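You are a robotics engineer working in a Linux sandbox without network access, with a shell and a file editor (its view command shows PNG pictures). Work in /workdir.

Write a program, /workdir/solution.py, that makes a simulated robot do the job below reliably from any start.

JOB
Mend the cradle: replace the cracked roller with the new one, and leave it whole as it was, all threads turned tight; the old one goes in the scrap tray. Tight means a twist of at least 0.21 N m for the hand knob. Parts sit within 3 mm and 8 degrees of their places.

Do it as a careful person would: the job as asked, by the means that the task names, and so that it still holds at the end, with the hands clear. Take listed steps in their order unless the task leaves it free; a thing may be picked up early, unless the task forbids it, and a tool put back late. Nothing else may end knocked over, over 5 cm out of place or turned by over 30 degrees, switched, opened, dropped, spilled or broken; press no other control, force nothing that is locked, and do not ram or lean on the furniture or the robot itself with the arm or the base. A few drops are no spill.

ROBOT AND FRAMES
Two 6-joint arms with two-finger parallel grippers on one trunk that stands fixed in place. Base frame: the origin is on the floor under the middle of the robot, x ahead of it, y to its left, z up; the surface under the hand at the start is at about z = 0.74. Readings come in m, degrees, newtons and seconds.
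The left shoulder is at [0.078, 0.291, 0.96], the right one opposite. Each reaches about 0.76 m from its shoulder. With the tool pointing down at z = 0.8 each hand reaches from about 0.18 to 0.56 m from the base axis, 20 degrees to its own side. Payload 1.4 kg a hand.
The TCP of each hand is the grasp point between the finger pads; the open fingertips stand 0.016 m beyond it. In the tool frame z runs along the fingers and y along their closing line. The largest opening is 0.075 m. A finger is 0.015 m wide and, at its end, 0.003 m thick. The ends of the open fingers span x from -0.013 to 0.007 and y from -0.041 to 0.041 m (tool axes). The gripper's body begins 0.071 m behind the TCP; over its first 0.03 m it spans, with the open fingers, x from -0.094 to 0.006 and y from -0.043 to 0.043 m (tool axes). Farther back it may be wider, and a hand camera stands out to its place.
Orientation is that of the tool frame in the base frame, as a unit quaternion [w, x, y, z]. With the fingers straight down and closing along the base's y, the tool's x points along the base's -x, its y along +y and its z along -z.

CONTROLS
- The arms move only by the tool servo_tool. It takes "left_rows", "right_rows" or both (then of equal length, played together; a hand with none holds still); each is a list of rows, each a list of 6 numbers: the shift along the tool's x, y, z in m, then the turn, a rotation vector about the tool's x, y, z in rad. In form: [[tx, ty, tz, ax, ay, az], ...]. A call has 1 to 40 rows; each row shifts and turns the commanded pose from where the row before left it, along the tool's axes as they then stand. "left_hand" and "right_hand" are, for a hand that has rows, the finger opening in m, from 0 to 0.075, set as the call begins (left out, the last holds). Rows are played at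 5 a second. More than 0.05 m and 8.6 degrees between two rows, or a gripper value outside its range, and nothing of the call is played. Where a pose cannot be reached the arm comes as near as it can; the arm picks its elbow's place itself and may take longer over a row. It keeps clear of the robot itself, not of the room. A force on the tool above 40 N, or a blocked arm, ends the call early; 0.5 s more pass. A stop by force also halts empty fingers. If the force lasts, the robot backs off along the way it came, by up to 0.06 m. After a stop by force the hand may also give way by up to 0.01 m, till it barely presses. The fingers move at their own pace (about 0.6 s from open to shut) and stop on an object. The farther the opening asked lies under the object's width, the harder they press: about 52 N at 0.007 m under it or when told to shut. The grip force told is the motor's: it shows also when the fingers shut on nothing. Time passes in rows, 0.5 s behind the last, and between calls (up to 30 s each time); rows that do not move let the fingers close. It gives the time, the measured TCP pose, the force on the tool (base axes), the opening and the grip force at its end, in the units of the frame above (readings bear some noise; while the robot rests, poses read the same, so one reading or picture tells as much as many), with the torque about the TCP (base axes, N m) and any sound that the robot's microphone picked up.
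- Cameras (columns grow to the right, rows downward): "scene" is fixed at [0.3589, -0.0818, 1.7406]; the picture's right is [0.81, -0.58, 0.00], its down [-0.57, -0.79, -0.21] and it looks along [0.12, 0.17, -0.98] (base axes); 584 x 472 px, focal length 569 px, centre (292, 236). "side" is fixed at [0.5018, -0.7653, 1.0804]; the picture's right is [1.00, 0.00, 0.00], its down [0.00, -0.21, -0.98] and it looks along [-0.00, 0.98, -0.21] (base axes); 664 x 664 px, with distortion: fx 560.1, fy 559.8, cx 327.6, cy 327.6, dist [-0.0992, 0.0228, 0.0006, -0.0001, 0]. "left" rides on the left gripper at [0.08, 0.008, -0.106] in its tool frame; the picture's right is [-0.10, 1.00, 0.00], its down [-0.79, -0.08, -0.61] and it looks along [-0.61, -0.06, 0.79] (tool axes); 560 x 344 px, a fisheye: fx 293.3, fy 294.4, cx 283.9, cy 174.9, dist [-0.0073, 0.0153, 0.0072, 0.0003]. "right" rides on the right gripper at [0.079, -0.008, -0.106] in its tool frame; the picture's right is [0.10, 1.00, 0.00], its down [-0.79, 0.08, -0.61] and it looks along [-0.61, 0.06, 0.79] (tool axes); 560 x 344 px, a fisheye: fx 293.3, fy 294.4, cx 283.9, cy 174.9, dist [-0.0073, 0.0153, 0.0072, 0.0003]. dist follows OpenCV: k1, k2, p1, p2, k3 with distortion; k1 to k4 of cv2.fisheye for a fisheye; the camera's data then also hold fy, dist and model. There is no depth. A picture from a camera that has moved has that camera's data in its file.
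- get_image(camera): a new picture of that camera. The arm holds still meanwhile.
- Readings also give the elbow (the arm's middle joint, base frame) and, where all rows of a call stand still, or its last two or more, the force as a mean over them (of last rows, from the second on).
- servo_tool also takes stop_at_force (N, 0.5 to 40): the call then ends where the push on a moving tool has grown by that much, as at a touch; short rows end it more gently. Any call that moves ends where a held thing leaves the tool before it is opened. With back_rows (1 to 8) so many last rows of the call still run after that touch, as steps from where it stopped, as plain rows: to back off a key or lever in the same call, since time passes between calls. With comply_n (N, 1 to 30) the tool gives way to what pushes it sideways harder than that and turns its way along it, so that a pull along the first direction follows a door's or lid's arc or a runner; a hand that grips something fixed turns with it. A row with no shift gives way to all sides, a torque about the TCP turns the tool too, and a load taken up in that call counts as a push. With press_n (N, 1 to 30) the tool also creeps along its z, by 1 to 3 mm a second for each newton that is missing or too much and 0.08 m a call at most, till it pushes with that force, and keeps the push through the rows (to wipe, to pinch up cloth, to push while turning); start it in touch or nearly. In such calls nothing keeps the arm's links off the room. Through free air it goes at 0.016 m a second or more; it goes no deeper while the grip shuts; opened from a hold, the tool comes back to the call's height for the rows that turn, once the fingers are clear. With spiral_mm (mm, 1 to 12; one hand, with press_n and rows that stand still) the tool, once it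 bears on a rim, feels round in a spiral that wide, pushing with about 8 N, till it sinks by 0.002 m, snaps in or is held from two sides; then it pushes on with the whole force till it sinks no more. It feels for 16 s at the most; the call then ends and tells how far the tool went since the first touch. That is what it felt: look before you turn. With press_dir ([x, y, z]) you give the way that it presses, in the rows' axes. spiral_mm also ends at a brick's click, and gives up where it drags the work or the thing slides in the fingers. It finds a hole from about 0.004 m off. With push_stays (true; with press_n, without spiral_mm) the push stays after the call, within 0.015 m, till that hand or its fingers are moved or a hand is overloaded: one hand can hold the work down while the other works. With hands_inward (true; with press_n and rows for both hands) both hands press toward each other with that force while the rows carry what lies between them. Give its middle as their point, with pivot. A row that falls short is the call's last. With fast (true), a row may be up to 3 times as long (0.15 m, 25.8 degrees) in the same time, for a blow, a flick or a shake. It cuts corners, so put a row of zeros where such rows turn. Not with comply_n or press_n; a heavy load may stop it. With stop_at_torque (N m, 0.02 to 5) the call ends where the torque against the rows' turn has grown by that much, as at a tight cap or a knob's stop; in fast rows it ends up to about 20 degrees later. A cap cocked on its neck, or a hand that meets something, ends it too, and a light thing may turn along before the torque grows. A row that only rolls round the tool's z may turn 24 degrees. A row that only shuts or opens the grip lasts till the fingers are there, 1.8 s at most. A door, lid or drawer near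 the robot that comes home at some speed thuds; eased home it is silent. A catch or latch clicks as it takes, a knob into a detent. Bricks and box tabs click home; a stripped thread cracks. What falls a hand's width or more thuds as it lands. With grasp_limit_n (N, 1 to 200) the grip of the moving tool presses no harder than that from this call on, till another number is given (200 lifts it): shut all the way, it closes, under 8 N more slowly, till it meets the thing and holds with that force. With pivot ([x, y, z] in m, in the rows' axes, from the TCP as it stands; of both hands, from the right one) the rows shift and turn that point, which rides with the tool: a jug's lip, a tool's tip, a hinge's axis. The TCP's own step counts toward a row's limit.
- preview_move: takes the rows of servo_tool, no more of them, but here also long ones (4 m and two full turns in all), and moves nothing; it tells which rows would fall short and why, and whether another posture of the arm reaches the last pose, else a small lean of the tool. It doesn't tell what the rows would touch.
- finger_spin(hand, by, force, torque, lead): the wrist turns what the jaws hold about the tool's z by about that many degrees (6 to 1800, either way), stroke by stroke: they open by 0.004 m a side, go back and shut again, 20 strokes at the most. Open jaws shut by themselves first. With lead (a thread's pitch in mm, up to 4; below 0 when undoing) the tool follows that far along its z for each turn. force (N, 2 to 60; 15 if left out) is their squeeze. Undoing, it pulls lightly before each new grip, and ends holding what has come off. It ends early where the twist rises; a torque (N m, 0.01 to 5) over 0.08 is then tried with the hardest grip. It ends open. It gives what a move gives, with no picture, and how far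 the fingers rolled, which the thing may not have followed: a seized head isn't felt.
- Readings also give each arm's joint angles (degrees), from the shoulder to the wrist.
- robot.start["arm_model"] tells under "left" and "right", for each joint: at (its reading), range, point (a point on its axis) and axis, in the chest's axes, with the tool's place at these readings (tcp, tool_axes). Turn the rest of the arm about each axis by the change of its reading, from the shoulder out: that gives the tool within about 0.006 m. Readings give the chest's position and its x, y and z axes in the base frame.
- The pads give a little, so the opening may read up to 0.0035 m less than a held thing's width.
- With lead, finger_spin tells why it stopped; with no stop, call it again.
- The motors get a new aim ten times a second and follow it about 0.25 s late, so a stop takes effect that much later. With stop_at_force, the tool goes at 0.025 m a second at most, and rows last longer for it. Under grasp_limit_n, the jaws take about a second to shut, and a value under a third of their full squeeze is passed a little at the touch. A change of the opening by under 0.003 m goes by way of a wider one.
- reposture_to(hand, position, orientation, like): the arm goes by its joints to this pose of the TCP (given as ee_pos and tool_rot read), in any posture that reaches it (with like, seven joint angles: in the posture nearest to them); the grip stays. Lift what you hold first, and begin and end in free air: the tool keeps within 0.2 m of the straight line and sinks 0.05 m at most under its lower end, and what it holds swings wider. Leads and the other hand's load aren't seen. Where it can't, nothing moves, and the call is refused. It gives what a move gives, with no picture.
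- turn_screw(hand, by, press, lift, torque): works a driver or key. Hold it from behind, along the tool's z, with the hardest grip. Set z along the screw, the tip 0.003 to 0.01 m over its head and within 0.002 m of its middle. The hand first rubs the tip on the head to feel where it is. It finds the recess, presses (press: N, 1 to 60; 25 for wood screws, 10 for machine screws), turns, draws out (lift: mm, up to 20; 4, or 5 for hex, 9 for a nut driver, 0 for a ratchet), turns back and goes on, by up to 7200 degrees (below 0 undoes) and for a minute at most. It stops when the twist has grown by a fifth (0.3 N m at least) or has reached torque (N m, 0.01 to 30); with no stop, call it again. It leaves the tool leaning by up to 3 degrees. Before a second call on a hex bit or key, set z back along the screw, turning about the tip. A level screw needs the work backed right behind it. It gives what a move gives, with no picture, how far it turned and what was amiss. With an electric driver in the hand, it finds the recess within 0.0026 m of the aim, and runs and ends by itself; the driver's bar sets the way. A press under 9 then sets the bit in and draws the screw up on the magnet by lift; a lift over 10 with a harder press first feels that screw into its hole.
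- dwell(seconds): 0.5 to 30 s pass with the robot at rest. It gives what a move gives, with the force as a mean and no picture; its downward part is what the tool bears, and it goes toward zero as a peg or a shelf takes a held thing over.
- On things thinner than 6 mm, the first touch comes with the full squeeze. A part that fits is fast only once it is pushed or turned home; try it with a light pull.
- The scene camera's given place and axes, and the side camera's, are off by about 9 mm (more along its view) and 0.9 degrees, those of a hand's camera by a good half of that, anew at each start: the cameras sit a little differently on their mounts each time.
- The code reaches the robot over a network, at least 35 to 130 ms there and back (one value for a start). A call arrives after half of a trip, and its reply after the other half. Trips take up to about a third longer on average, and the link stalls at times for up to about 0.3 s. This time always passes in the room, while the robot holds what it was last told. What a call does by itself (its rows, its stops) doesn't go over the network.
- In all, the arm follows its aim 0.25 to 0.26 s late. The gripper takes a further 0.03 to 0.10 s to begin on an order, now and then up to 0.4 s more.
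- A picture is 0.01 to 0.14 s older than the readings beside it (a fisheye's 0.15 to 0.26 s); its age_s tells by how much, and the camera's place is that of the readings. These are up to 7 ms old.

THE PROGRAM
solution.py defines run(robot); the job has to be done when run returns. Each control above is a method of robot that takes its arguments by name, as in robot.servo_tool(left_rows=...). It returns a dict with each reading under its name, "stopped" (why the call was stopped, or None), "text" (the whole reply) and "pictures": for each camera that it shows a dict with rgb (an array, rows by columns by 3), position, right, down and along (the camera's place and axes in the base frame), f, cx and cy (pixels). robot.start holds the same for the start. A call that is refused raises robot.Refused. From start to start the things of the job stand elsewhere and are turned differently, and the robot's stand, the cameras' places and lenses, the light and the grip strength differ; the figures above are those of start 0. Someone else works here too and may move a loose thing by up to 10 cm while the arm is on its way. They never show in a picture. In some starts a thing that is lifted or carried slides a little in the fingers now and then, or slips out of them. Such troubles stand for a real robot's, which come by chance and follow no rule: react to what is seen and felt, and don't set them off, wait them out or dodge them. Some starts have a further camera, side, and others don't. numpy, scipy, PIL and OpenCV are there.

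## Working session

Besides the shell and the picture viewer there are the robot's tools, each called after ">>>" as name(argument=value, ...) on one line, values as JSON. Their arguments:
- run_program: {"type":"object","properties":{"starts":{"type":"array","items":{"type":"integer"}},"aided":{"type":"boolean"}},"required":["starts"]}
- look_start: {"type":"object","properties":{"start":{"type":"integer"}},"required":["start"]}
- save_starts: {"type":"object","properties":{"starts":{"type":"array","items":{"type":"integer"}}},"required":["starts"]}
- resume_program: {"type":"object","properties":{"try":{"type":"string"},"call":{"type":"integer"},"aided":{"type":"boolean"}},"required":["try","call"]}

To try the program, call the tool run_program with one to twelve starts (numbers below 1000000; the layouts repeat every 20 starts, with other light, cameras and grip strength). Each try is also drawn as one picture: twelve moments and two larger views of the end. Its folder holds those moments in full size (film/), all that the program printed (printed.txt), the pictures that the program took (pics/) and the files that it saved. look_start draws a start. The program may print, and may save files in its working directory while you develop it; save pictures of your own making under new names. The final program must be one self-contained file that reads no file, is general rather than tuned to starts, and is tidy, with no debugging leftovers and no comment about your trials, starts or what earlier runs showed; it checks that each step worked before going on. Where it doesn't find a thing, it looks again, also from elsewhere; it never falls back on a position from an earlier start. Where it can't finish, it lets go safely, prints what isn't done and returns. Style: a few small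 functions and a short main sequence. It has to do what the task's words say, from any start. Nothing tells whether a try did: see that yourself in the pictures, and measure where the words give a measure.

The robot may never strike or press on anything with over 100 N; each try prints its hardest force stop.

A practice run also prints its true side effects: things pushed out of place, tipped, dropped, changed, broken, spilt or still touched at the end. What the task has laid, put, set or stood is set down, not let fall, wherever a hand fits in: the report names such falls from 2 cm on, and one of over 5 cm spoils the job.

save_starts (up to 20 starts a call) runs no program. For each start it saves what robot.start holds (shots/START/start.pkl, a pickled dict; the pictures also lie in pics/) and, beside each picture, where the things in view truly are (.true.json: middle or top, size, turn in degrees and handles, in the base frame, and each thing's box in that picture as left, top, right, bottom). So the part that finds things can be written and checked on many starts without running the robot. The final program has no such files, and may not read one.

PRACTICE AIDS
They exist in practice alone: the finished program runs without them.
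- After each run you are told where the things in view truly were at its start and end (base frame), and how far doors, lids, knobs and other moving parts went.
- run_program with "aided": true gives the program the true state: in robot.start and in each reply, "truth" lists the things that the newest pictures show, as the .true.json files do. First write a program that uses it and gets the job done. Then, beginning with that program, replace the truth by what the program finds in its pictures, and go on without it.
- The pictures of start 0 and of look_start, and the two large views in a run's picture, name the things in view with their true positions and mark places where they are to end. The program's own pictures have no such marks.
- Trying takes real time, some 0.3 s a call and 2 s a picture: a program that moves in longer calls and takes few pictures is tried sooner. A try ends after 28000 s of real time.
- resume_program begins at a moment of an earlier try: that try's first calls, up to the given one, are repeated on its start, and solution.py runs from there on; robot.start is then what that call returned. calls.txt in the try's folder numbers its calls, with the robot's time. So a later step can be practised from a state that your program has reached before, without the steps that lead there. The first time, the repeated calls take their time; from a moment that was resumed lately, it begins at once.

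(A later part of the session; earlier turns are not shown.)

View /workdir/v/a.png

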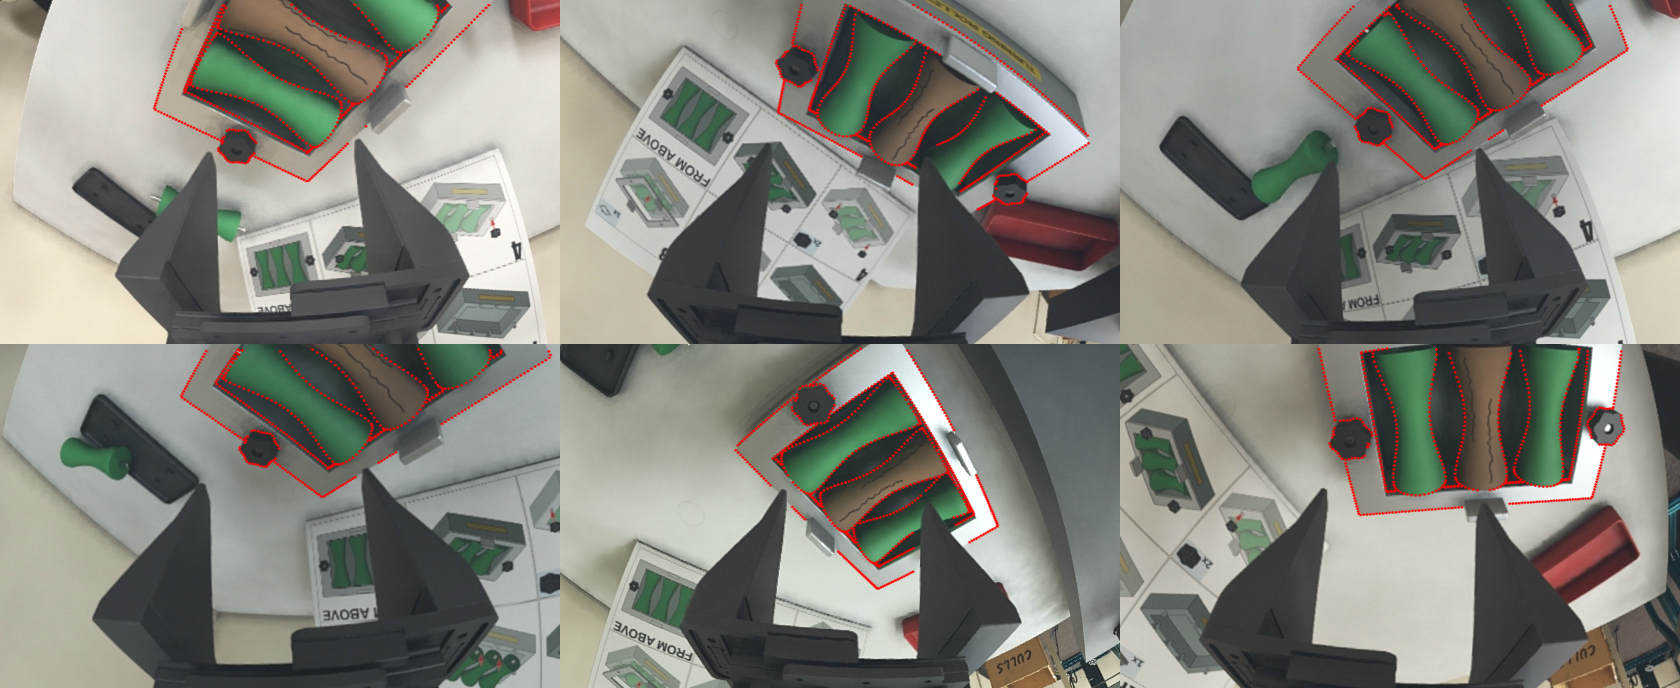

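```bash
cd /workdir/dev; ls; cat build.sh; wc -l *.py; cat head.py geo.py chain.py arm.py
```

```text
arm.py
build.sh
bundle.py
chain.py
dv.py
err.pkl
ex1.py
ex10.py
ex2.py
ex3.py
ex4.py
ex5.py
ex6.py
ex7.py
ex8.py
ex9.py
exl.py
exlib.py
eye.py
fake.py
fing.py
fitting.py
fr.pkl
fr.py
fr2.py
geo.py
head.py
ik.py
kin.py
mont.py
parked.pkl
plan.py
reach.py
reach2.py
rec.py
res.py
shapes.py
t1.py
t10.py
t11.py
t12.py
t2.py
t3.py
t4.py
t5.py
t6.py
t7.py
t8.py
t9.py
things.py
top.py
v0.py
v1.py
#!/bin/bash
cd /workdir/dev; cat $(for f in "$@"; do echo $f.py; done) > ../solution.py; python -c "import ast;ast.parse(open('../solution.py').read())"
  123 arm.py
   31 bundle.py
   61 chain.py
   49 dv.py
   19 ex1.py
   26 ex10.py
   17 ex2.py
   23 ex3.py
   23 ex4.py
   37 ex5.py
   37 ex6.py
   16 ex7.py
   96 ex8.py
   15 ex9.py
   51 exl.py
   41 exlib.py
   31 eye.py
   28 fake.py
   42 fing.py
  158 fitting.py
   11 fr.py
   20 fr2.py
   48 geo.py
    9 head.py
   34 ik.py
   33 kin.py
   16 mont.py
   26 plan.py
   19 reach.py
   27 reach2.py
   44 rec.py
   13 res.py
  119 shapes.py
   31 t1.py
   15 t10.py
   33 t11.py
   20 t12.py
   28 t2.py
   22 t3.py
    4 t4.py
   10 t5.py
   13 t6.py
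   22 t7.py
    9 t8.py
   30 t9.py
   58 things.py
   44 top.py
   21 v0.py
   31 v1.py
 1734 total
from dataclasses import dataclass, field, replace
from itertools import accumulate, product

import cv2
import numpy as np
from scipy import ndimage, optimize
from scipy.spatial.transform import Rotation

UP = np.array([0.0, 0.0, 1.0])

# ------------------------------------------------------------------ poses

def pose(xyz=(0, 0, 0), turn=(0, 0, 0)):
    """4x4 pose from a place and a rotation vector."""
    T = np.eye(4)
    T[:3, :3] = cv2.Rodrigues(np.array(turn, float))[0]
    T[:3, 3] = xyz
    return T


def shift(x=0.0, y=0.0, z=0.0):
    return pose((x, y, z))


def yawed(degrees):
    return pose(turn=(0, 0, np.radians(degrees)))


def pointing(towards, tilt=0.0, lean=0.0):
    """A tool that points down, tilted about its closing line towards a heading and leant sideways (degrees)."""
    return yawed(towards) @ pose(turn=np.radians([lean, -tilt, 0])) @ np.diag([-1.0, 1, -1, 1])


def inverse(T):
    return np.linalg.inv(T)


def rotvec(T):
    return Rotation.from_matrix(T[..., :3, :3].reshape(-1, 3, 3)).as_rotvec().reshape(T.shape[:-2] + (3,))


def apply(T, points):
    return np.asarray(points) @ np.swapaxes(T[..., :3, :3], -1, -2) + (T[:3, 3] if T.ndim == 2 else T[..., None, :3, 3])


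def heading(vector):
    return np.degrees(np.arctan2(vector[..., 1], vector[..., 0]))


def unit(v):
    return v / np.maximum(np.linalg.norm(v, axis=-1, keepdims=True), 1e-12)


def upright(T, z):
    """T stood level at the height z."""
    return shift(*T[:2, 3], z) @ yawed(heading(T[:, 1]) - 90)


# ------------------------------------------------------------------ kinematics

JOINTS = [0, 1, 3, 4, 5, 6]


class Chain:
    """An arm's kinematics, for one posture or many at once."""

    def __init__(self, start, side):
        model, chest = start["arm_model"][side], np.array(start["chest position"])
        self.rest, self.limits = np.radians(model["at"])[JOINTS], np.radians(model["range"])[JOINTS].T + [[0.07], [-0.07]]
        self.limits[0, 2] = np.radians(23)     # short of the straight elbow
        self.axes, self.points = unit(np.array(model["axis"])[JOINTS]), np.array(model["point"])[JOINTS] + chest
        self.base, self.tool = np.eye(4), pose(model["tcp"] + chest, rotvec(np.array(model["tool_axes"]).T))
        self.twists = np.zeros((6, 4, 4))
        self.twists[:, :3, :3] = np.cross(np.eye(3), self.axes[:, None])
        self.twists[:, :3, 3] = np.cross(self.points, self.axes)

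    def links(self, q):
        """The motion of each link from where it is in the model's posture."""
        angle = (q - self.rest)[..., None, None]
        turns = np.eye(4) + np.sin(angle) * self.twists + (1 - np.cos(angle)) * (self.twists @ self.twists)
        return np.stack(list(accumulate(np.moveaxis(turns, -3, 0), np.matmul, initial=self.base))[1:], axis=-3)

    def forward(self, q):
        return self.links(q)[..., 5, :, :] @ self.tool

    def azimuth(self, T):
        return heading(T[..., :3, 3] - self.points[0])

    def linearise(self, T, q):
        """What the tool is short of the pose T, as a shift and a turn, and each joint's effect on the tool."""
        links = self.links(q)
        now = links[..., 5, :, :] @ self.tool
        axes, points = (np.einsum("...jab,jb->...ja", links[..., :3, :3], v) for v in (self.axes, self.points))
        rates = np.concatenate([np.cross(axes, now[..., None, :3, 3] - points - links[..., :3, 3]), axes], axis=-1)
        return np.concatenate([(T - now)[..., :3, 3], rotvec(T @ inverse(now))], axis=-1), rates

    def step(self, T, q, damping):
        """The small change of the posture q that brings the tool nearer to the pose T."""
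        miss, rates = (x * np.repeat([1, 0.2], 3) for x in self.linearise(T, q))
        return np.linalg.solve(rates @ rates.T + damping ** 2 * np.eye(6), rates @ miss)

    def solve(self, T, q=None, beyond=0.0):
        """The postures that come nearest to the tool poses T, and whether they reach them. Out of reach, the
        orientation gives way first."""
        if q is None:
            q = np.radians([0, 40, 80, 50, 90, 0] + np.multiply.outer(self.azimuth(T), np.eye(6)[0] * self.axes[0, 2]))
        low, high = self.limits + [[-beyond], [beyond]]
        weight = np.repeat([1, 0.05], 3)
        for _ in range(14):
            miss, rates = (x * weight for x in self.linearise(T, q))
            if abs(miss).max() < 1e-6:
                break
            for _ in range(2):
                step = np.linalg.solve(rates @ np.swapaxes(rates, -1, -2) + 2e-6 * np.eye(6), rates @ miss[..., None])[..., 0]
                rates = rates * ~((q <= low) & (step < 0) | (q >= high) & (step > 0))[..., None]
            q = np.clip(q + step / np.maximum(1, abs(step).max(-1, keepdims=True) / 0.5), low, high)
        return q, abs(miss).max(-1) < 2e-4


# ------------------------------------------------------------------ moving a soft arm

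BACKLASH = np.radians([0.22, 0.11, 0.06, 0.14, 0.15, 0.08])  # how far a moving joint trails its own reading
OPEN = 0.075


class Trouble(Exception):
    """A step did not go as it should."""


class Arm:
    """An arm whose joints trail their command and read a few degrees off. `told` is the arm as it reads and
    `true` the arm as its camera shows it to be; `aim` is the commanded posture and `q` the one that is read."""

    def __init__(self, robot, side):
        self.robot, self.side = robot, side
        self.told, self.true = Chain(robot.start, side), Chain(robot.start, side)
        self.read(robot.start)
        self.aim, self.offset = self.q, np.zeros(6)
        self.opening, self.mount, self.parked = OPEN, None, False

    def read(self, reply):
        w, x, y, z = reply[self.side + "_tool_rot"]
        self.reading = pose(reply[self.side + "_ee_pos"], Rotation.from_quat([x, y, z, w]).as_rotvec())
        q = np.radians(reply[self.side + "_joint angles"])[JOINTS]
        self.q = q + self.told.step(self.reading, q, damping=0.25)
        self.width, self.stopped = reply[self.side + "_gripper_width"], reply.get("stopped")
        self.torque = np.array(reply[self.side + "_wrist_torque"])

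    @property
    def lead(self):
        """How far each joint's command has to be ahead to move it; the shoulder's grows with its load."""
        reach = np.linalg.norm((apply(self.reading, [-0.04, 0, -0.13]) - self.told.points[0])[:2])
        return np.radians([0.4, 0.4 + 2.9 * reach, 1.1, 1.3, 1.05, 1.0])

    @property
    def slack(self):
        return np.clip(self.aim - self.offset - self.q, -self.lead, self.lead)

    @property
    def posture(self):
        return self.q - BACKLASH * self.slack / self.lead

    @property
    def pose(self):
        return self.true.forward(self.posture)

    def rows(self, before, after, pace):
        for count in range(1, 400):
            poses = self.told.forward(np.linspace(before, after, count + 1))
            steps = inverse(poses[:-1]) @ poses[1:]
            rows = np.c_[steps[:, :3, 3], rotvec(steps)]
            if (np.linalg.norm(rows.reshape(-1, 2, 3), axis=2) < [0.04, np.radians(pace)]).all():
                return rows.round(7).tolist()

    def play(self, aims, opening=None, pace=8.0, **options):
        """Command these postures in turn, at up to pace degrees a row."""
        rows = [row for before, aim in zip([self.aim, *aims], aims) for row in self.rows(before, aim, pace)]
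        if opening is not None:
            self.opening = options[self.side + "_hand"] = opening
        if pace > 8.5:
            options["fast"] = True
        self.aim, self.parked = aims[-1], False
        for first in range(0, len(rows), 40):
            self.read(self.robot.servo_tool(**{self.side + "_rows": rows[first:first + 40]}, **options))
            if self.stopped:
                self.aim = self.q
                if "stop_at_torque" not in options:
                    raise Trouble(f"the {self.side} arm {self.stopped}")
                return

    def follow(self, postures, **options):
        """Go through these postures with each joint's command ahead by its friction."""
        lead, slack, aims = self.lead, self.slack, [self.aim] * ("opening" in options)
        for index, (before, after) in enumerate(zip([self.posture, *postures], postures)):
            slack = np.clip(slack + 30 * (after - before), -lead, lead)
            aims += [posture + self.offset + slack * (1 + BACKLASH / lead) for posture in (before, after)[index > 0:]]
        self.play(aims, **options)

    def postures(self, poses, near=None):
        """The postures for a path of tool poses, each next to the one before."""
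        return list(accumulate(poses, lambda q, T: self.true.solve(T, q, beyond=0.03)[0],
                               initial=self.q if near is None else near))[1:]

    def line(self, T, step=0.012):
        """The postures on a straight line to the tool pose T."""
        start = self.pose
        way, turn = T[:3, 3] - start[:3, 3], rotvec(inverse(start) @ T)
        count = int(max(np.linalg.norm(way) / step, np.linalg.norm(turn) / 0.1)) + 1
        return self.postures([shift(*way * s) @ start @ pose(turn=turn * s) for s in np.arange(1, count + 1) / count])

    def dip(self, q, depth, turns):
        """The change of the posture q that takes the TCP straight down while joints 1, 4 and 6 turn as given."""
        rates, change = self.true.linearise(np.eye(4), q)[1][:, :3], np.zeros(6)
        change[[0, 3, 5]] = np.radians(turns)
        rest = rates[[1, 2, 4]]
        change[[1, 2, 4]] = np.linalg.solve(rest @ rest.T + 2e-4 * np.eye(3), rest @ (-depth * UP - change @ rates))
        return change

    def land(self, T, via=(), within=0.002, tries=3, **options):
        """Come down to the tool pose T in free air. The joints always come in the same way, so what friction
        then leaves over is the same each time, and is learnt."""
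        goal = self.postures([T], via[-1] if len(via) else None)[0]
        run_up = self.dip(goal, 0.006, (0.4, 0.7, 1.0))
        for _ in range(tries):
            self.follow([*via, *(goal - run_up * rest for rest in (1, 1, 0.5, 0.15, 0, 0))], **options)
            self.offset = np.clip(self.offset + 0.6 * self.true.step(T, self.posture, damping=0.02), -0.03, 0.03)
            say("      land", err(self.pose, T), "q3 %.0f" % np.degrees(self.q[2]))  #D
            if np.linalg.norm((self.pose - T)[:3, 3]) < within:
                return
            via, options = (), {}

    def rise(self, height, step=0.006):
        self.follow(self.line(shift(z=height) @ self.pose, step))

    def relax(self):
        """Stop pushing on what the hand touches."""
        self.play([self.q + self.offset + 0.5 * self.slack])

    def grip(self, opening):
        self.play([self.aim] * 2, opening)
```

```bash
cd /workdir/dev; cat shapes.py fitting.py things.py
```

```text
# ------------------------------------------------------------------ shapes
# A shape has a bounding box, tells which points it holds, and gives its outline as seen from an eye:
# points on it, with the outward direction square to the line of sight.

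def rectangle(x, y):
    return np.array([[x, -y], [x, y], [-x, y], [-x, -y]])


def circle(radius, count=24):
    angle = np.arange(count) * 2 * np.pi / count
    return np.c_[np.cos(angle), np.sin(angle)] * np.reshape(radius, (-1, 1))


def along_edges(corners, spacing):
    """Evenly spread points on a polyline, and its direction at each."""
    points, tangents = [], []
    for a, b in zip(corners[:-1], corners[1:]):
        count = int(np.ceil(np.linalg.norm(b - a) / spacing))
        points.append(a + np.outer((np.arange(count) + 0.5) / count, b - a))
        tangents.append(np.tile(unit(b - a), (count, 1)))
    return np.vstack(points), np.vstack(tangents)


def outward(points, tangents, away, eye):
    normal = unit(np.cross(tangents, points - eye))
    return normal * np.sign((normal * away).sum(1, keepdims=True))


class Prism:
    """An upright prism. Its rim runs anticlockwise, that of a hole in it clockwise."""

    def __init__(self, rims, low, high, spacing=0.003, top_only=False):
        flat = np.vstack(rims)
        self.box = np.array([[*flat.min(0), low], [*flat.max(0), high]])
        self.mask = np.zeros(np.ptp(flat, axis=0).__mul__(2000).astype(int)[::-1] + 2, np.uint8)
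        cv2.fillPoly(self.mask, [np.round((rim - flat.min(0)) * 2000).astype(np.int32) for rim in rims], 1)
        edges = [along_edges(np.pad(np.vstack([rim, rim[:1]]), ((0, 0), (0, 1))), spacing) for rim in rims]
        self.points, self.tangents = (np.vstack(x) for x in zip(*edges))
        self.top_only = top_only

    def holds(self, points):
        i = np.round((points[..., :2] - self.box[0, :2]) * 2000).astype(int)
        return self.mask[i[..., 1].clip(0, self.mask.shape[0] - 1), i[..., 0].clip(0, self.mask.shape[1] - 1)] > 0

    def outline(self, eye):
        side = np.cross(self.tangents, UP)
        facing = ((eye - self.points) * side).sum(1) > 0
        found = []
        for z, cap in ((self.box[1, 2], 1), (self.box[0, 2], -1)):
            on_rim = facing != (cap * (eye[2] - z) > 0)
            if self.top_only:
                on_rim = np.full(len(side), cap > 0)
            points = self.points[on_rim] + z * UP
            away = side[on_rim] + (0 if self.top_only else cap * UP)
            found.append((points, outward(points, self.tangents[on_rim], away, eye)))
        return tuple(np.vstack(x) for x in zip(*found))


class Spool:
    """A roller's waisted body, about the y axis."""
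    half, end, waist = 0.0578, 0.0235, 0.0137
    box = np.array([[-end, -half, -end], [end, half, end]])

    def radius(self, y):
        u = (y / self.half) ** 2
        return self.waist + (self.end - self.waist) * u + u * (1 - u) * (0.0076 + 0.0026 * u)

    def slope(self, y):
        return (self.radius(y + 1e-5) - self.radius(y - 1e-5)) / 2e-5

    def holds(self, points):
        return np.hypot(points[..., 0], points[..., 2]) < self.radius(points[..., 1])

    def outline(self, eye):
        y = np.tile(np.linspace(-0.96, 0.96, 30) * self.half, 2)
        graze = (self.radius(y) + self.slope(y) * (eye[1] - y)) / np.hypot(eye[0], eye[2])
        angle = np.arctan2(eye[2], eye[0]) + np.repeat([1, -1], 30) * np.arccos(graze.clip(-1, 1))
        flank = np.c_[self.radius(y) * np.cos(angle), y, self.radius(y) * np.sin(angle)]
        found = [(flank[abs(graze) < 1], unit(np.c_[np.cos(angle), -self.slope(y), np.sin(angle)])[abs(graze) < 1])]
        spokes = np.insert(circle(1, 40), 1, 0, axis=1)
        for cap in (-1, 1):
            rim = spokes * self.end + [0, cap * self.half, 0]
            side = spokes - [0, self.slope(cap * self.half), 0]
            on_rim = (((eye - rim) * side).sum(1) > 0) != (cap * eye[1] > self.half)
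            normals = outward(rim, np.cross(spokes, [0, 1, 0]), side + [0, 2 * cap, 0], eye)
            found.append((rim[on_rim], normals[on_rim]))
        return tuple(np.vstack(x) for x in zip(*found))


class Finger:
    """The finger on the tool's +y (side 1) or -y side (-1); its pad lies in the plane y = 0."""
    EDGE = np.array([[-38.2, 0, -30], [-22.7, 0, -5], [-6.2, 0, 16], [5.5, 0, 16], [5.5, 2.75, 16],
                     [8.2, 5.96, -14.3], [9.3, 15.3, -40]]) / 1000

    def __init__(self, side):
        self.side = side
        self.box = np.sort([[-0.09, -0.002 * side, -0.07], [0.011, 0.034 * side, 0.018]], axis=0)

    def holds(self, points):
        x, y, z = np.moveaxis(points, -1, 0)
        return (x > 0.72 * z - 0.022) & (y * self.side < np.interp(z, [-0.06, -0.014, 0.016], [0.028, 0.008, 0.005]))

    def outline(self, eye):
        points, tangents = along_edges(self.EDGE * [1, self.side, 1], 0.0025)
        return points, unit(np.cross(tangents, points - eye)) * self.side


def hides(shape, points, eye):
    """Which of the points the shape hides from the eye."""
    ray = eye - points
    ray = np.where(abs(ray) < 1e-9, 1e-9, ray)
    walls = (shape.box[:, None] - points) / ray
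    enter, leave = walls.min(0).max(1).clip(0, None), walls.max(0).min(1).clip(None, 1)
    hidden = enter < leave
    steps = enter[hidden, None] + np.outer((leave - enter)[hidden], np.linspace(0.02, 0.98, 24))
    hidden[hidden] = shape.holds(points[hidden, None] + steps[..., None] * ray[hidden, None]).any(1)
    return hidden


# ------------------------------------------------------------------ pictures and outline fitting

@dataclass
class Part:
    """A shape at its place in a model. paint names the channel in which it stands out (None: it only hides
    others); play is how far it may lie from that place (m, m, m, degrees, degrees, degrees). A part that is
    not solid hides nothing."""
    shape: object
    at: np.ndarray
    paint: str = None
    play: tuple = (0, 0, 0, 0, 0, 0)
    solid: bool = True


def placed(T, parts, **changes):
    return [replace(part, at=T @ part.at, **changes) for part in parts]


class View:
    """A picture: its lens, the camera's given pose and white-balanced channels."""

    def __init__(self, picture):
        self.pose = shift(*picture["position"])
        self.pose[:3, :3] = Rotation.from_matrix(np.c_[picture["right"], picture["down"], picture["along"]]).as_matrix()
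        self.focal = np.array([picture["f"], picture.get("fy", picture["f"])])
        self.centre = np.array([picture["cx"], picture["cy"]])
        self.fisheye = np.r_[picture["dist"][::-1], 1] if picture.get("model") == "fisheye" else None
        self.rgb = cv2.GaussianBlur(picture["rgb"].astype(np.float32), (0, 0), 0.8)
        value = self.rgb.max(2)
        pale = (value >= np.percentile(value, 55)) & (np.ptp(self.rgb, axis=2) < 0.25 * value)
        self.rgb /= np.median(self.rgb[pale], axis=0) if pale.sum() > 1000 else np.percentile(value, 80)
        r, g, b = np.moveaxis(self.rgb, -1, 0)
        self.channels = {"dark": -self.rgb.max(2), "light": self.rgb.min(2), "any": self.rgb.mean(2),
                         "green": 2 * g - r - b, "brown": 2 * r - g - b, "red": 2 * r - g - b}

    def mask(self, paint):
        """Which pixels have this paint; "any" stands for those on an edge."""
        r, g, b = np.moveaxis(self.rgb / (self.rgb.max(2, keepdims=True) + 0.05), -1, 0)
        if paint == "any":
            return np.hypot(*np.gradient(np.log(cv2.GaussianBlur(self.rgb.mean(2), (0, 0), 0.7) + 0.1))) > 0.016
        return {"green": g - np.maximum(r, b) > 0.15, "red": r - g > 0.42, "dark": self.rgb.max(2) < 0.5,
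                "brown": (r - b > 0.17) & (r - g > 0.09) & (r - g < 0.42) & (g > b)}[paint]

    def pixels(self, points):
        """Pixel of each point of the camera's frame."""
        off = np.linalg.norm(points[..., :2], axis=-1, keepdims=True) + 1e-12
        angle = np.arctan2(off, points[..., 2:]).clip(0, 1.45)
        spread = np.tan(angle) if self.fisheye is None else angle * np.polyval(self.fisheye, angle ** 2)
        return points[..., :2] / off * spread * self.focal + self.centre

    def sample(self, image, points):
        """The image's values at a 2D array of points of the camera's frame; NaN outside the picture."""
        uv = self.pixels(points).astype(np.float32)
        return cv2.remap(image, uv, None, cv2.INTER_LINEAR, borderValue=(np.nan,) * 4)

    def edges(self, paint, points, normals, reach):
        """How many pixels outward of each outline point an edge lies, and how much it counts (0 to 1)."""
        steps = np.arange(-reach - 1.5, reach + 1.6, 0.5)
        pixel = np.linalg.norm(points, axis=1) / self.focal[0]
        profile = self.sample(self.channels[paint], points[:, None] + normals[:, None] * np.outer(pixel, steps)[..., None])
        drop = np.nan_to_num(profile[:, :-2] - profile[:, 2:])
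        drop = 3 * abs(drop) if paint == "any" else drop
        best = np.argmax((drop * np.exp(-0.5 * (steps[1:-1] / reach) ** 2))[:, 1:-1], axis=1) + 1
        a, b, c = (drop[np.arange(len(points)), best + i] for i in (-1, 0, 1))
        fine = np.clip(0.5 * (a - c) / np.minimum(a - 2 * b + c, -1e-6), -1, 1)
        return steps[best + 1] + 0.5 * fine, np.clip((b - 0.015) / 0.06, 0, 1)


def visible_outline(view, part, others):
    """The outline points of a part (camera frame) that are in the picture and hidden by nothing."""
    points, normals = part.shape.outline(inverse(part.at)[:3, 3])
    points, normals = apply(part.at, points), normals @ part.at[:3, :3].T
    uv = view.pixels(points)
    seen = (uv > 4).all(1) & (uv < np.array(view.rgb.shape[1::-1]) - 5).all(1)
    points, normals = points[seen], normals[seen]
    seen = np.ones(len(points), bool)
    for other in others:
        back = inverse(other.at)
        for side in () if not other.solid else (1,) if other is part else (1, -1):
            probe = points + side * 0.0012 * normals - 0.003 * unit(points)
            seen &= ~hides(other.shape, apply(back, probe), back[:3, 3])
    return points[seen], normals[seen]


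def coarse_turn(view, parts, hiding, span):
    """The turn of the camera, up to span pixels, that best lays the parts' outlines on their colours."""
    grid = np.mgrid[-span:span + 1:3, -span:span + 1:3].reshape(2, -1).T
    score = -0.002 * np.linalg.norm(grid, axis=1)
    for part in parts:
        if part.paint not in (None, "any"):
            points, normals = visible_outline(view, part, parts + hiding)
            across = normals * np.linalg.norm(points, axis=1, keepdims=True) * 3 / view.focal[0]
            if len(points):
                inner, outer = (cv2.remap(view.channels[part.paint], (view.pixels(points + s * across) + grid[:, None])
                                          .astype(np.float32), None, cv2.INTER_LINEAR, borderValue=np.nan) for s in (-1, 1))
                score += np.nan_to_num(inner - outer).clip(-0.25, 0.25).sum(1)
    du, dv = grid[np.argmax(score)] / view.focal
    return pose(turn=(-dv, du, 0))


def twist_rows(T, points, normals):
    """How the outline moves outward for a small shift and turn along the axes of T."""
    return np.c_[normals @ T[:3, :3], np.cross(points - T[:3, 3], normals) @ T[:3, :3]]


def as_radians(play):
    return np.r_[play[:3], np.radians(play[3:])]


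@dataclass
class Fit:
    pose: np.ndarray    # of the model, in the camera's frame
    parts: list         # with their places in the model as found
    match: list         # for each part, the share of its visible outline that lies on an edge
    seen: list          # for each part, the number of visible outline points

    def share(self):
        return np.dot(self.match, self.seen) / max(sum(self.seen), 40)


def fit(view, start, parts, doubt, hiding=(), span=0, reaches=(10, 7, 5, 3, 2, 2)):
    """Lay a model's outline on the picture's edges. start is its expected pose in the camera's frame and
    doubt how far off that may be; hiding are parts, in the camera's frame, that cover it."""
    hiding = list(hiding)
    scale = np.concatenate([as_radians(doubt)] + [as_radians(part.play) for part in parts])
    x = np.zeros(len(scale))
    if span:
        moved = inverse(start) @ coarse_turn(view, placed(start, parts), hiding, span) @ start
        x[:6] = np.r_[moved[:3, 3], rotvec(moved)] / np.where(scale[:6] > 0, scale[:6], np.inf)

    def posed():
        twists = (x * scale).reshape(-1, 2, 3)
        return start @ pose(*twists[0]), [replace(p, at=p.at @ pose(*t)) for p, t in zip(parts, twists[1:])]

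    for reach in reaches:
        T, now = posed()
        in_camera = placed(T, now)
        rows, gaps, weights, match, seen = [np.zeros((0, len(x)))], [[]], [[]], [0.0] * len(parts), [0] * len(parts)
        for i, part in enumerate(in_camera):
            points, normals = visible_outline(view, part, in_camera + hiding) if part.paint else ((), ())
            if len(points):
                gap, weight = view.edges(part.paint, points, normals, reach)
                row = np.zeros((len(points), len(x)))
                row[:, :6] = twist_rows(T, points, normals)
                row[:, 6 * i + 6:6 * i + 12] = twist_rows(part.at, points, normals)
                rows.append(row * scale * view.focal[0] / np.linalg.norm(points, axis=1, keepdims=True))
                gaps.append(gap)
                weights.append(weight)
                match[i], seen[i] = np.mean((abs(gap) < 1.3) & (weight > 0.15)), len(points)
        rows, gaps, weights = np.vstack(rows), np.concatenate(gaps), np.concatenate(weights)
        step = np.zeros(len(x))
        for width in (reach, reach / 2, reach / 3, reach / 4):
            w = weights / (1 + ((gaps - rows @ step) / width) ** 2) ** 2 / (0.5 * reach) ** 2
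            step = np.linalg.solve(rows.T * w @ rows + np.eye(len(x)), rows.T * w @ gaps - x)
        x += step
    return Fit(*posed(), match, seen)


# ------------------------------------------------------------------ the things

TABLE = 0.74
AXLE, RIM, DECK, STUD = 0.0425, 0.052, 0.058, 0.071    # heights in the cradle: rollers, body, frame, studs
SLOTS, STUDS, TABS = (-0.056, 0.0, 0.056), (-0.102, 0.102), (-0.074, 0.074)
PITCH = 0.00125
SPOOL, FINGERS = Spool(), (Finger(1), Finger(-1))
PALM = Prism([rectangle(0.06, 0.045) - [0.05, 0]], -0.09, -0.056)
LOBES = Prism([circle(0.0145 + 0.0013 * np.cos(np.arange(36) * np.pi / 3), 36)], 0.0055, 0.016)
HUB = Prism([circle(0.0075, 12)], 0, 0.0055)
PLATE = Prism([rectangle(0.114, 0.08), rectangle(0.0858, 0.0613)[::-1]], 0, 0.006)
WINDOW = Prism([rectangle(0.0858, 0.0613)[::-1]], 0, 0.006, top_only=True)
TAB = Prism([rectangle(0.018, 0.004)], 0.006, 0.03)
WALLS = Prism([rectangle(0.112, 0.0798), rectangle(0.092, 0.0605)[::-1]], 0, RIM, top_only=True)
PIN = Prism([circle(0.004, 8)], RIM, STUD)
TRAY = Prism([rectangle(0.055, 0.095)], 0.012, 0.035)
CARD = Prism([rectangle(0.21, 0.04) + [0, 0.04]], -0.001, 0.001)
TRUNK = Prism([rectangle(0.165, 0.425)], 0.82, 0.9)


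@dataclass(eq=False)
class Thing:
    """A thing's model and its pose `at` in the frame of its holder: the cradle, an arm, or (None) the room."""
    name: str
    parts: list
    at: np.ndarray = None
    holder: object = None

    @property
    def pose(self):
        return self.at if self.holder is None else self.holder.pose @ self.at

    def pass_to(self, holder):
        self.at, self.holder = self.pose if holder is None else inverse(holder.pose) @ self.pose, holder


def fingers(width, paint=None):
    return [Part(finger, shift(y=finger.side * width / 2), paint, solid=not paint) for finger in FINGERS]


def roller(name, paint, at=None, holder=None):
    return Thing(name, [Part(SPOOL, np.eye(4), paint, (0.0003, 0.001, 0, 0, 0, 0.2))], at, holder)


def cradle_body():
    return Thing("cradle", [Part(WALLS, np.eye(4), "any")] + [Part(PIN, shift(x)) for x in STUDS])


def keeper_frame(cradle):
    parts = [Part(PLATE, np.eye(4), "any", (0.0005, 0.0005, 0, 0, 0, 0.3))] + [Part(TAB, shift(y=y)) for y in TABS]
    return Thing("keeper frame", parts, shift(z=RIM), cradle)


def hand_knob(cradle, x):
    parts = [Part(LOBES, np.eye(4), "dark", (0, 0, 0, 0, 0, 20)), Part(HUB, np.eye(4), "dark")]
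    return Thing("hand knob", parts, shift(x, 0, DECK), cradle)
```

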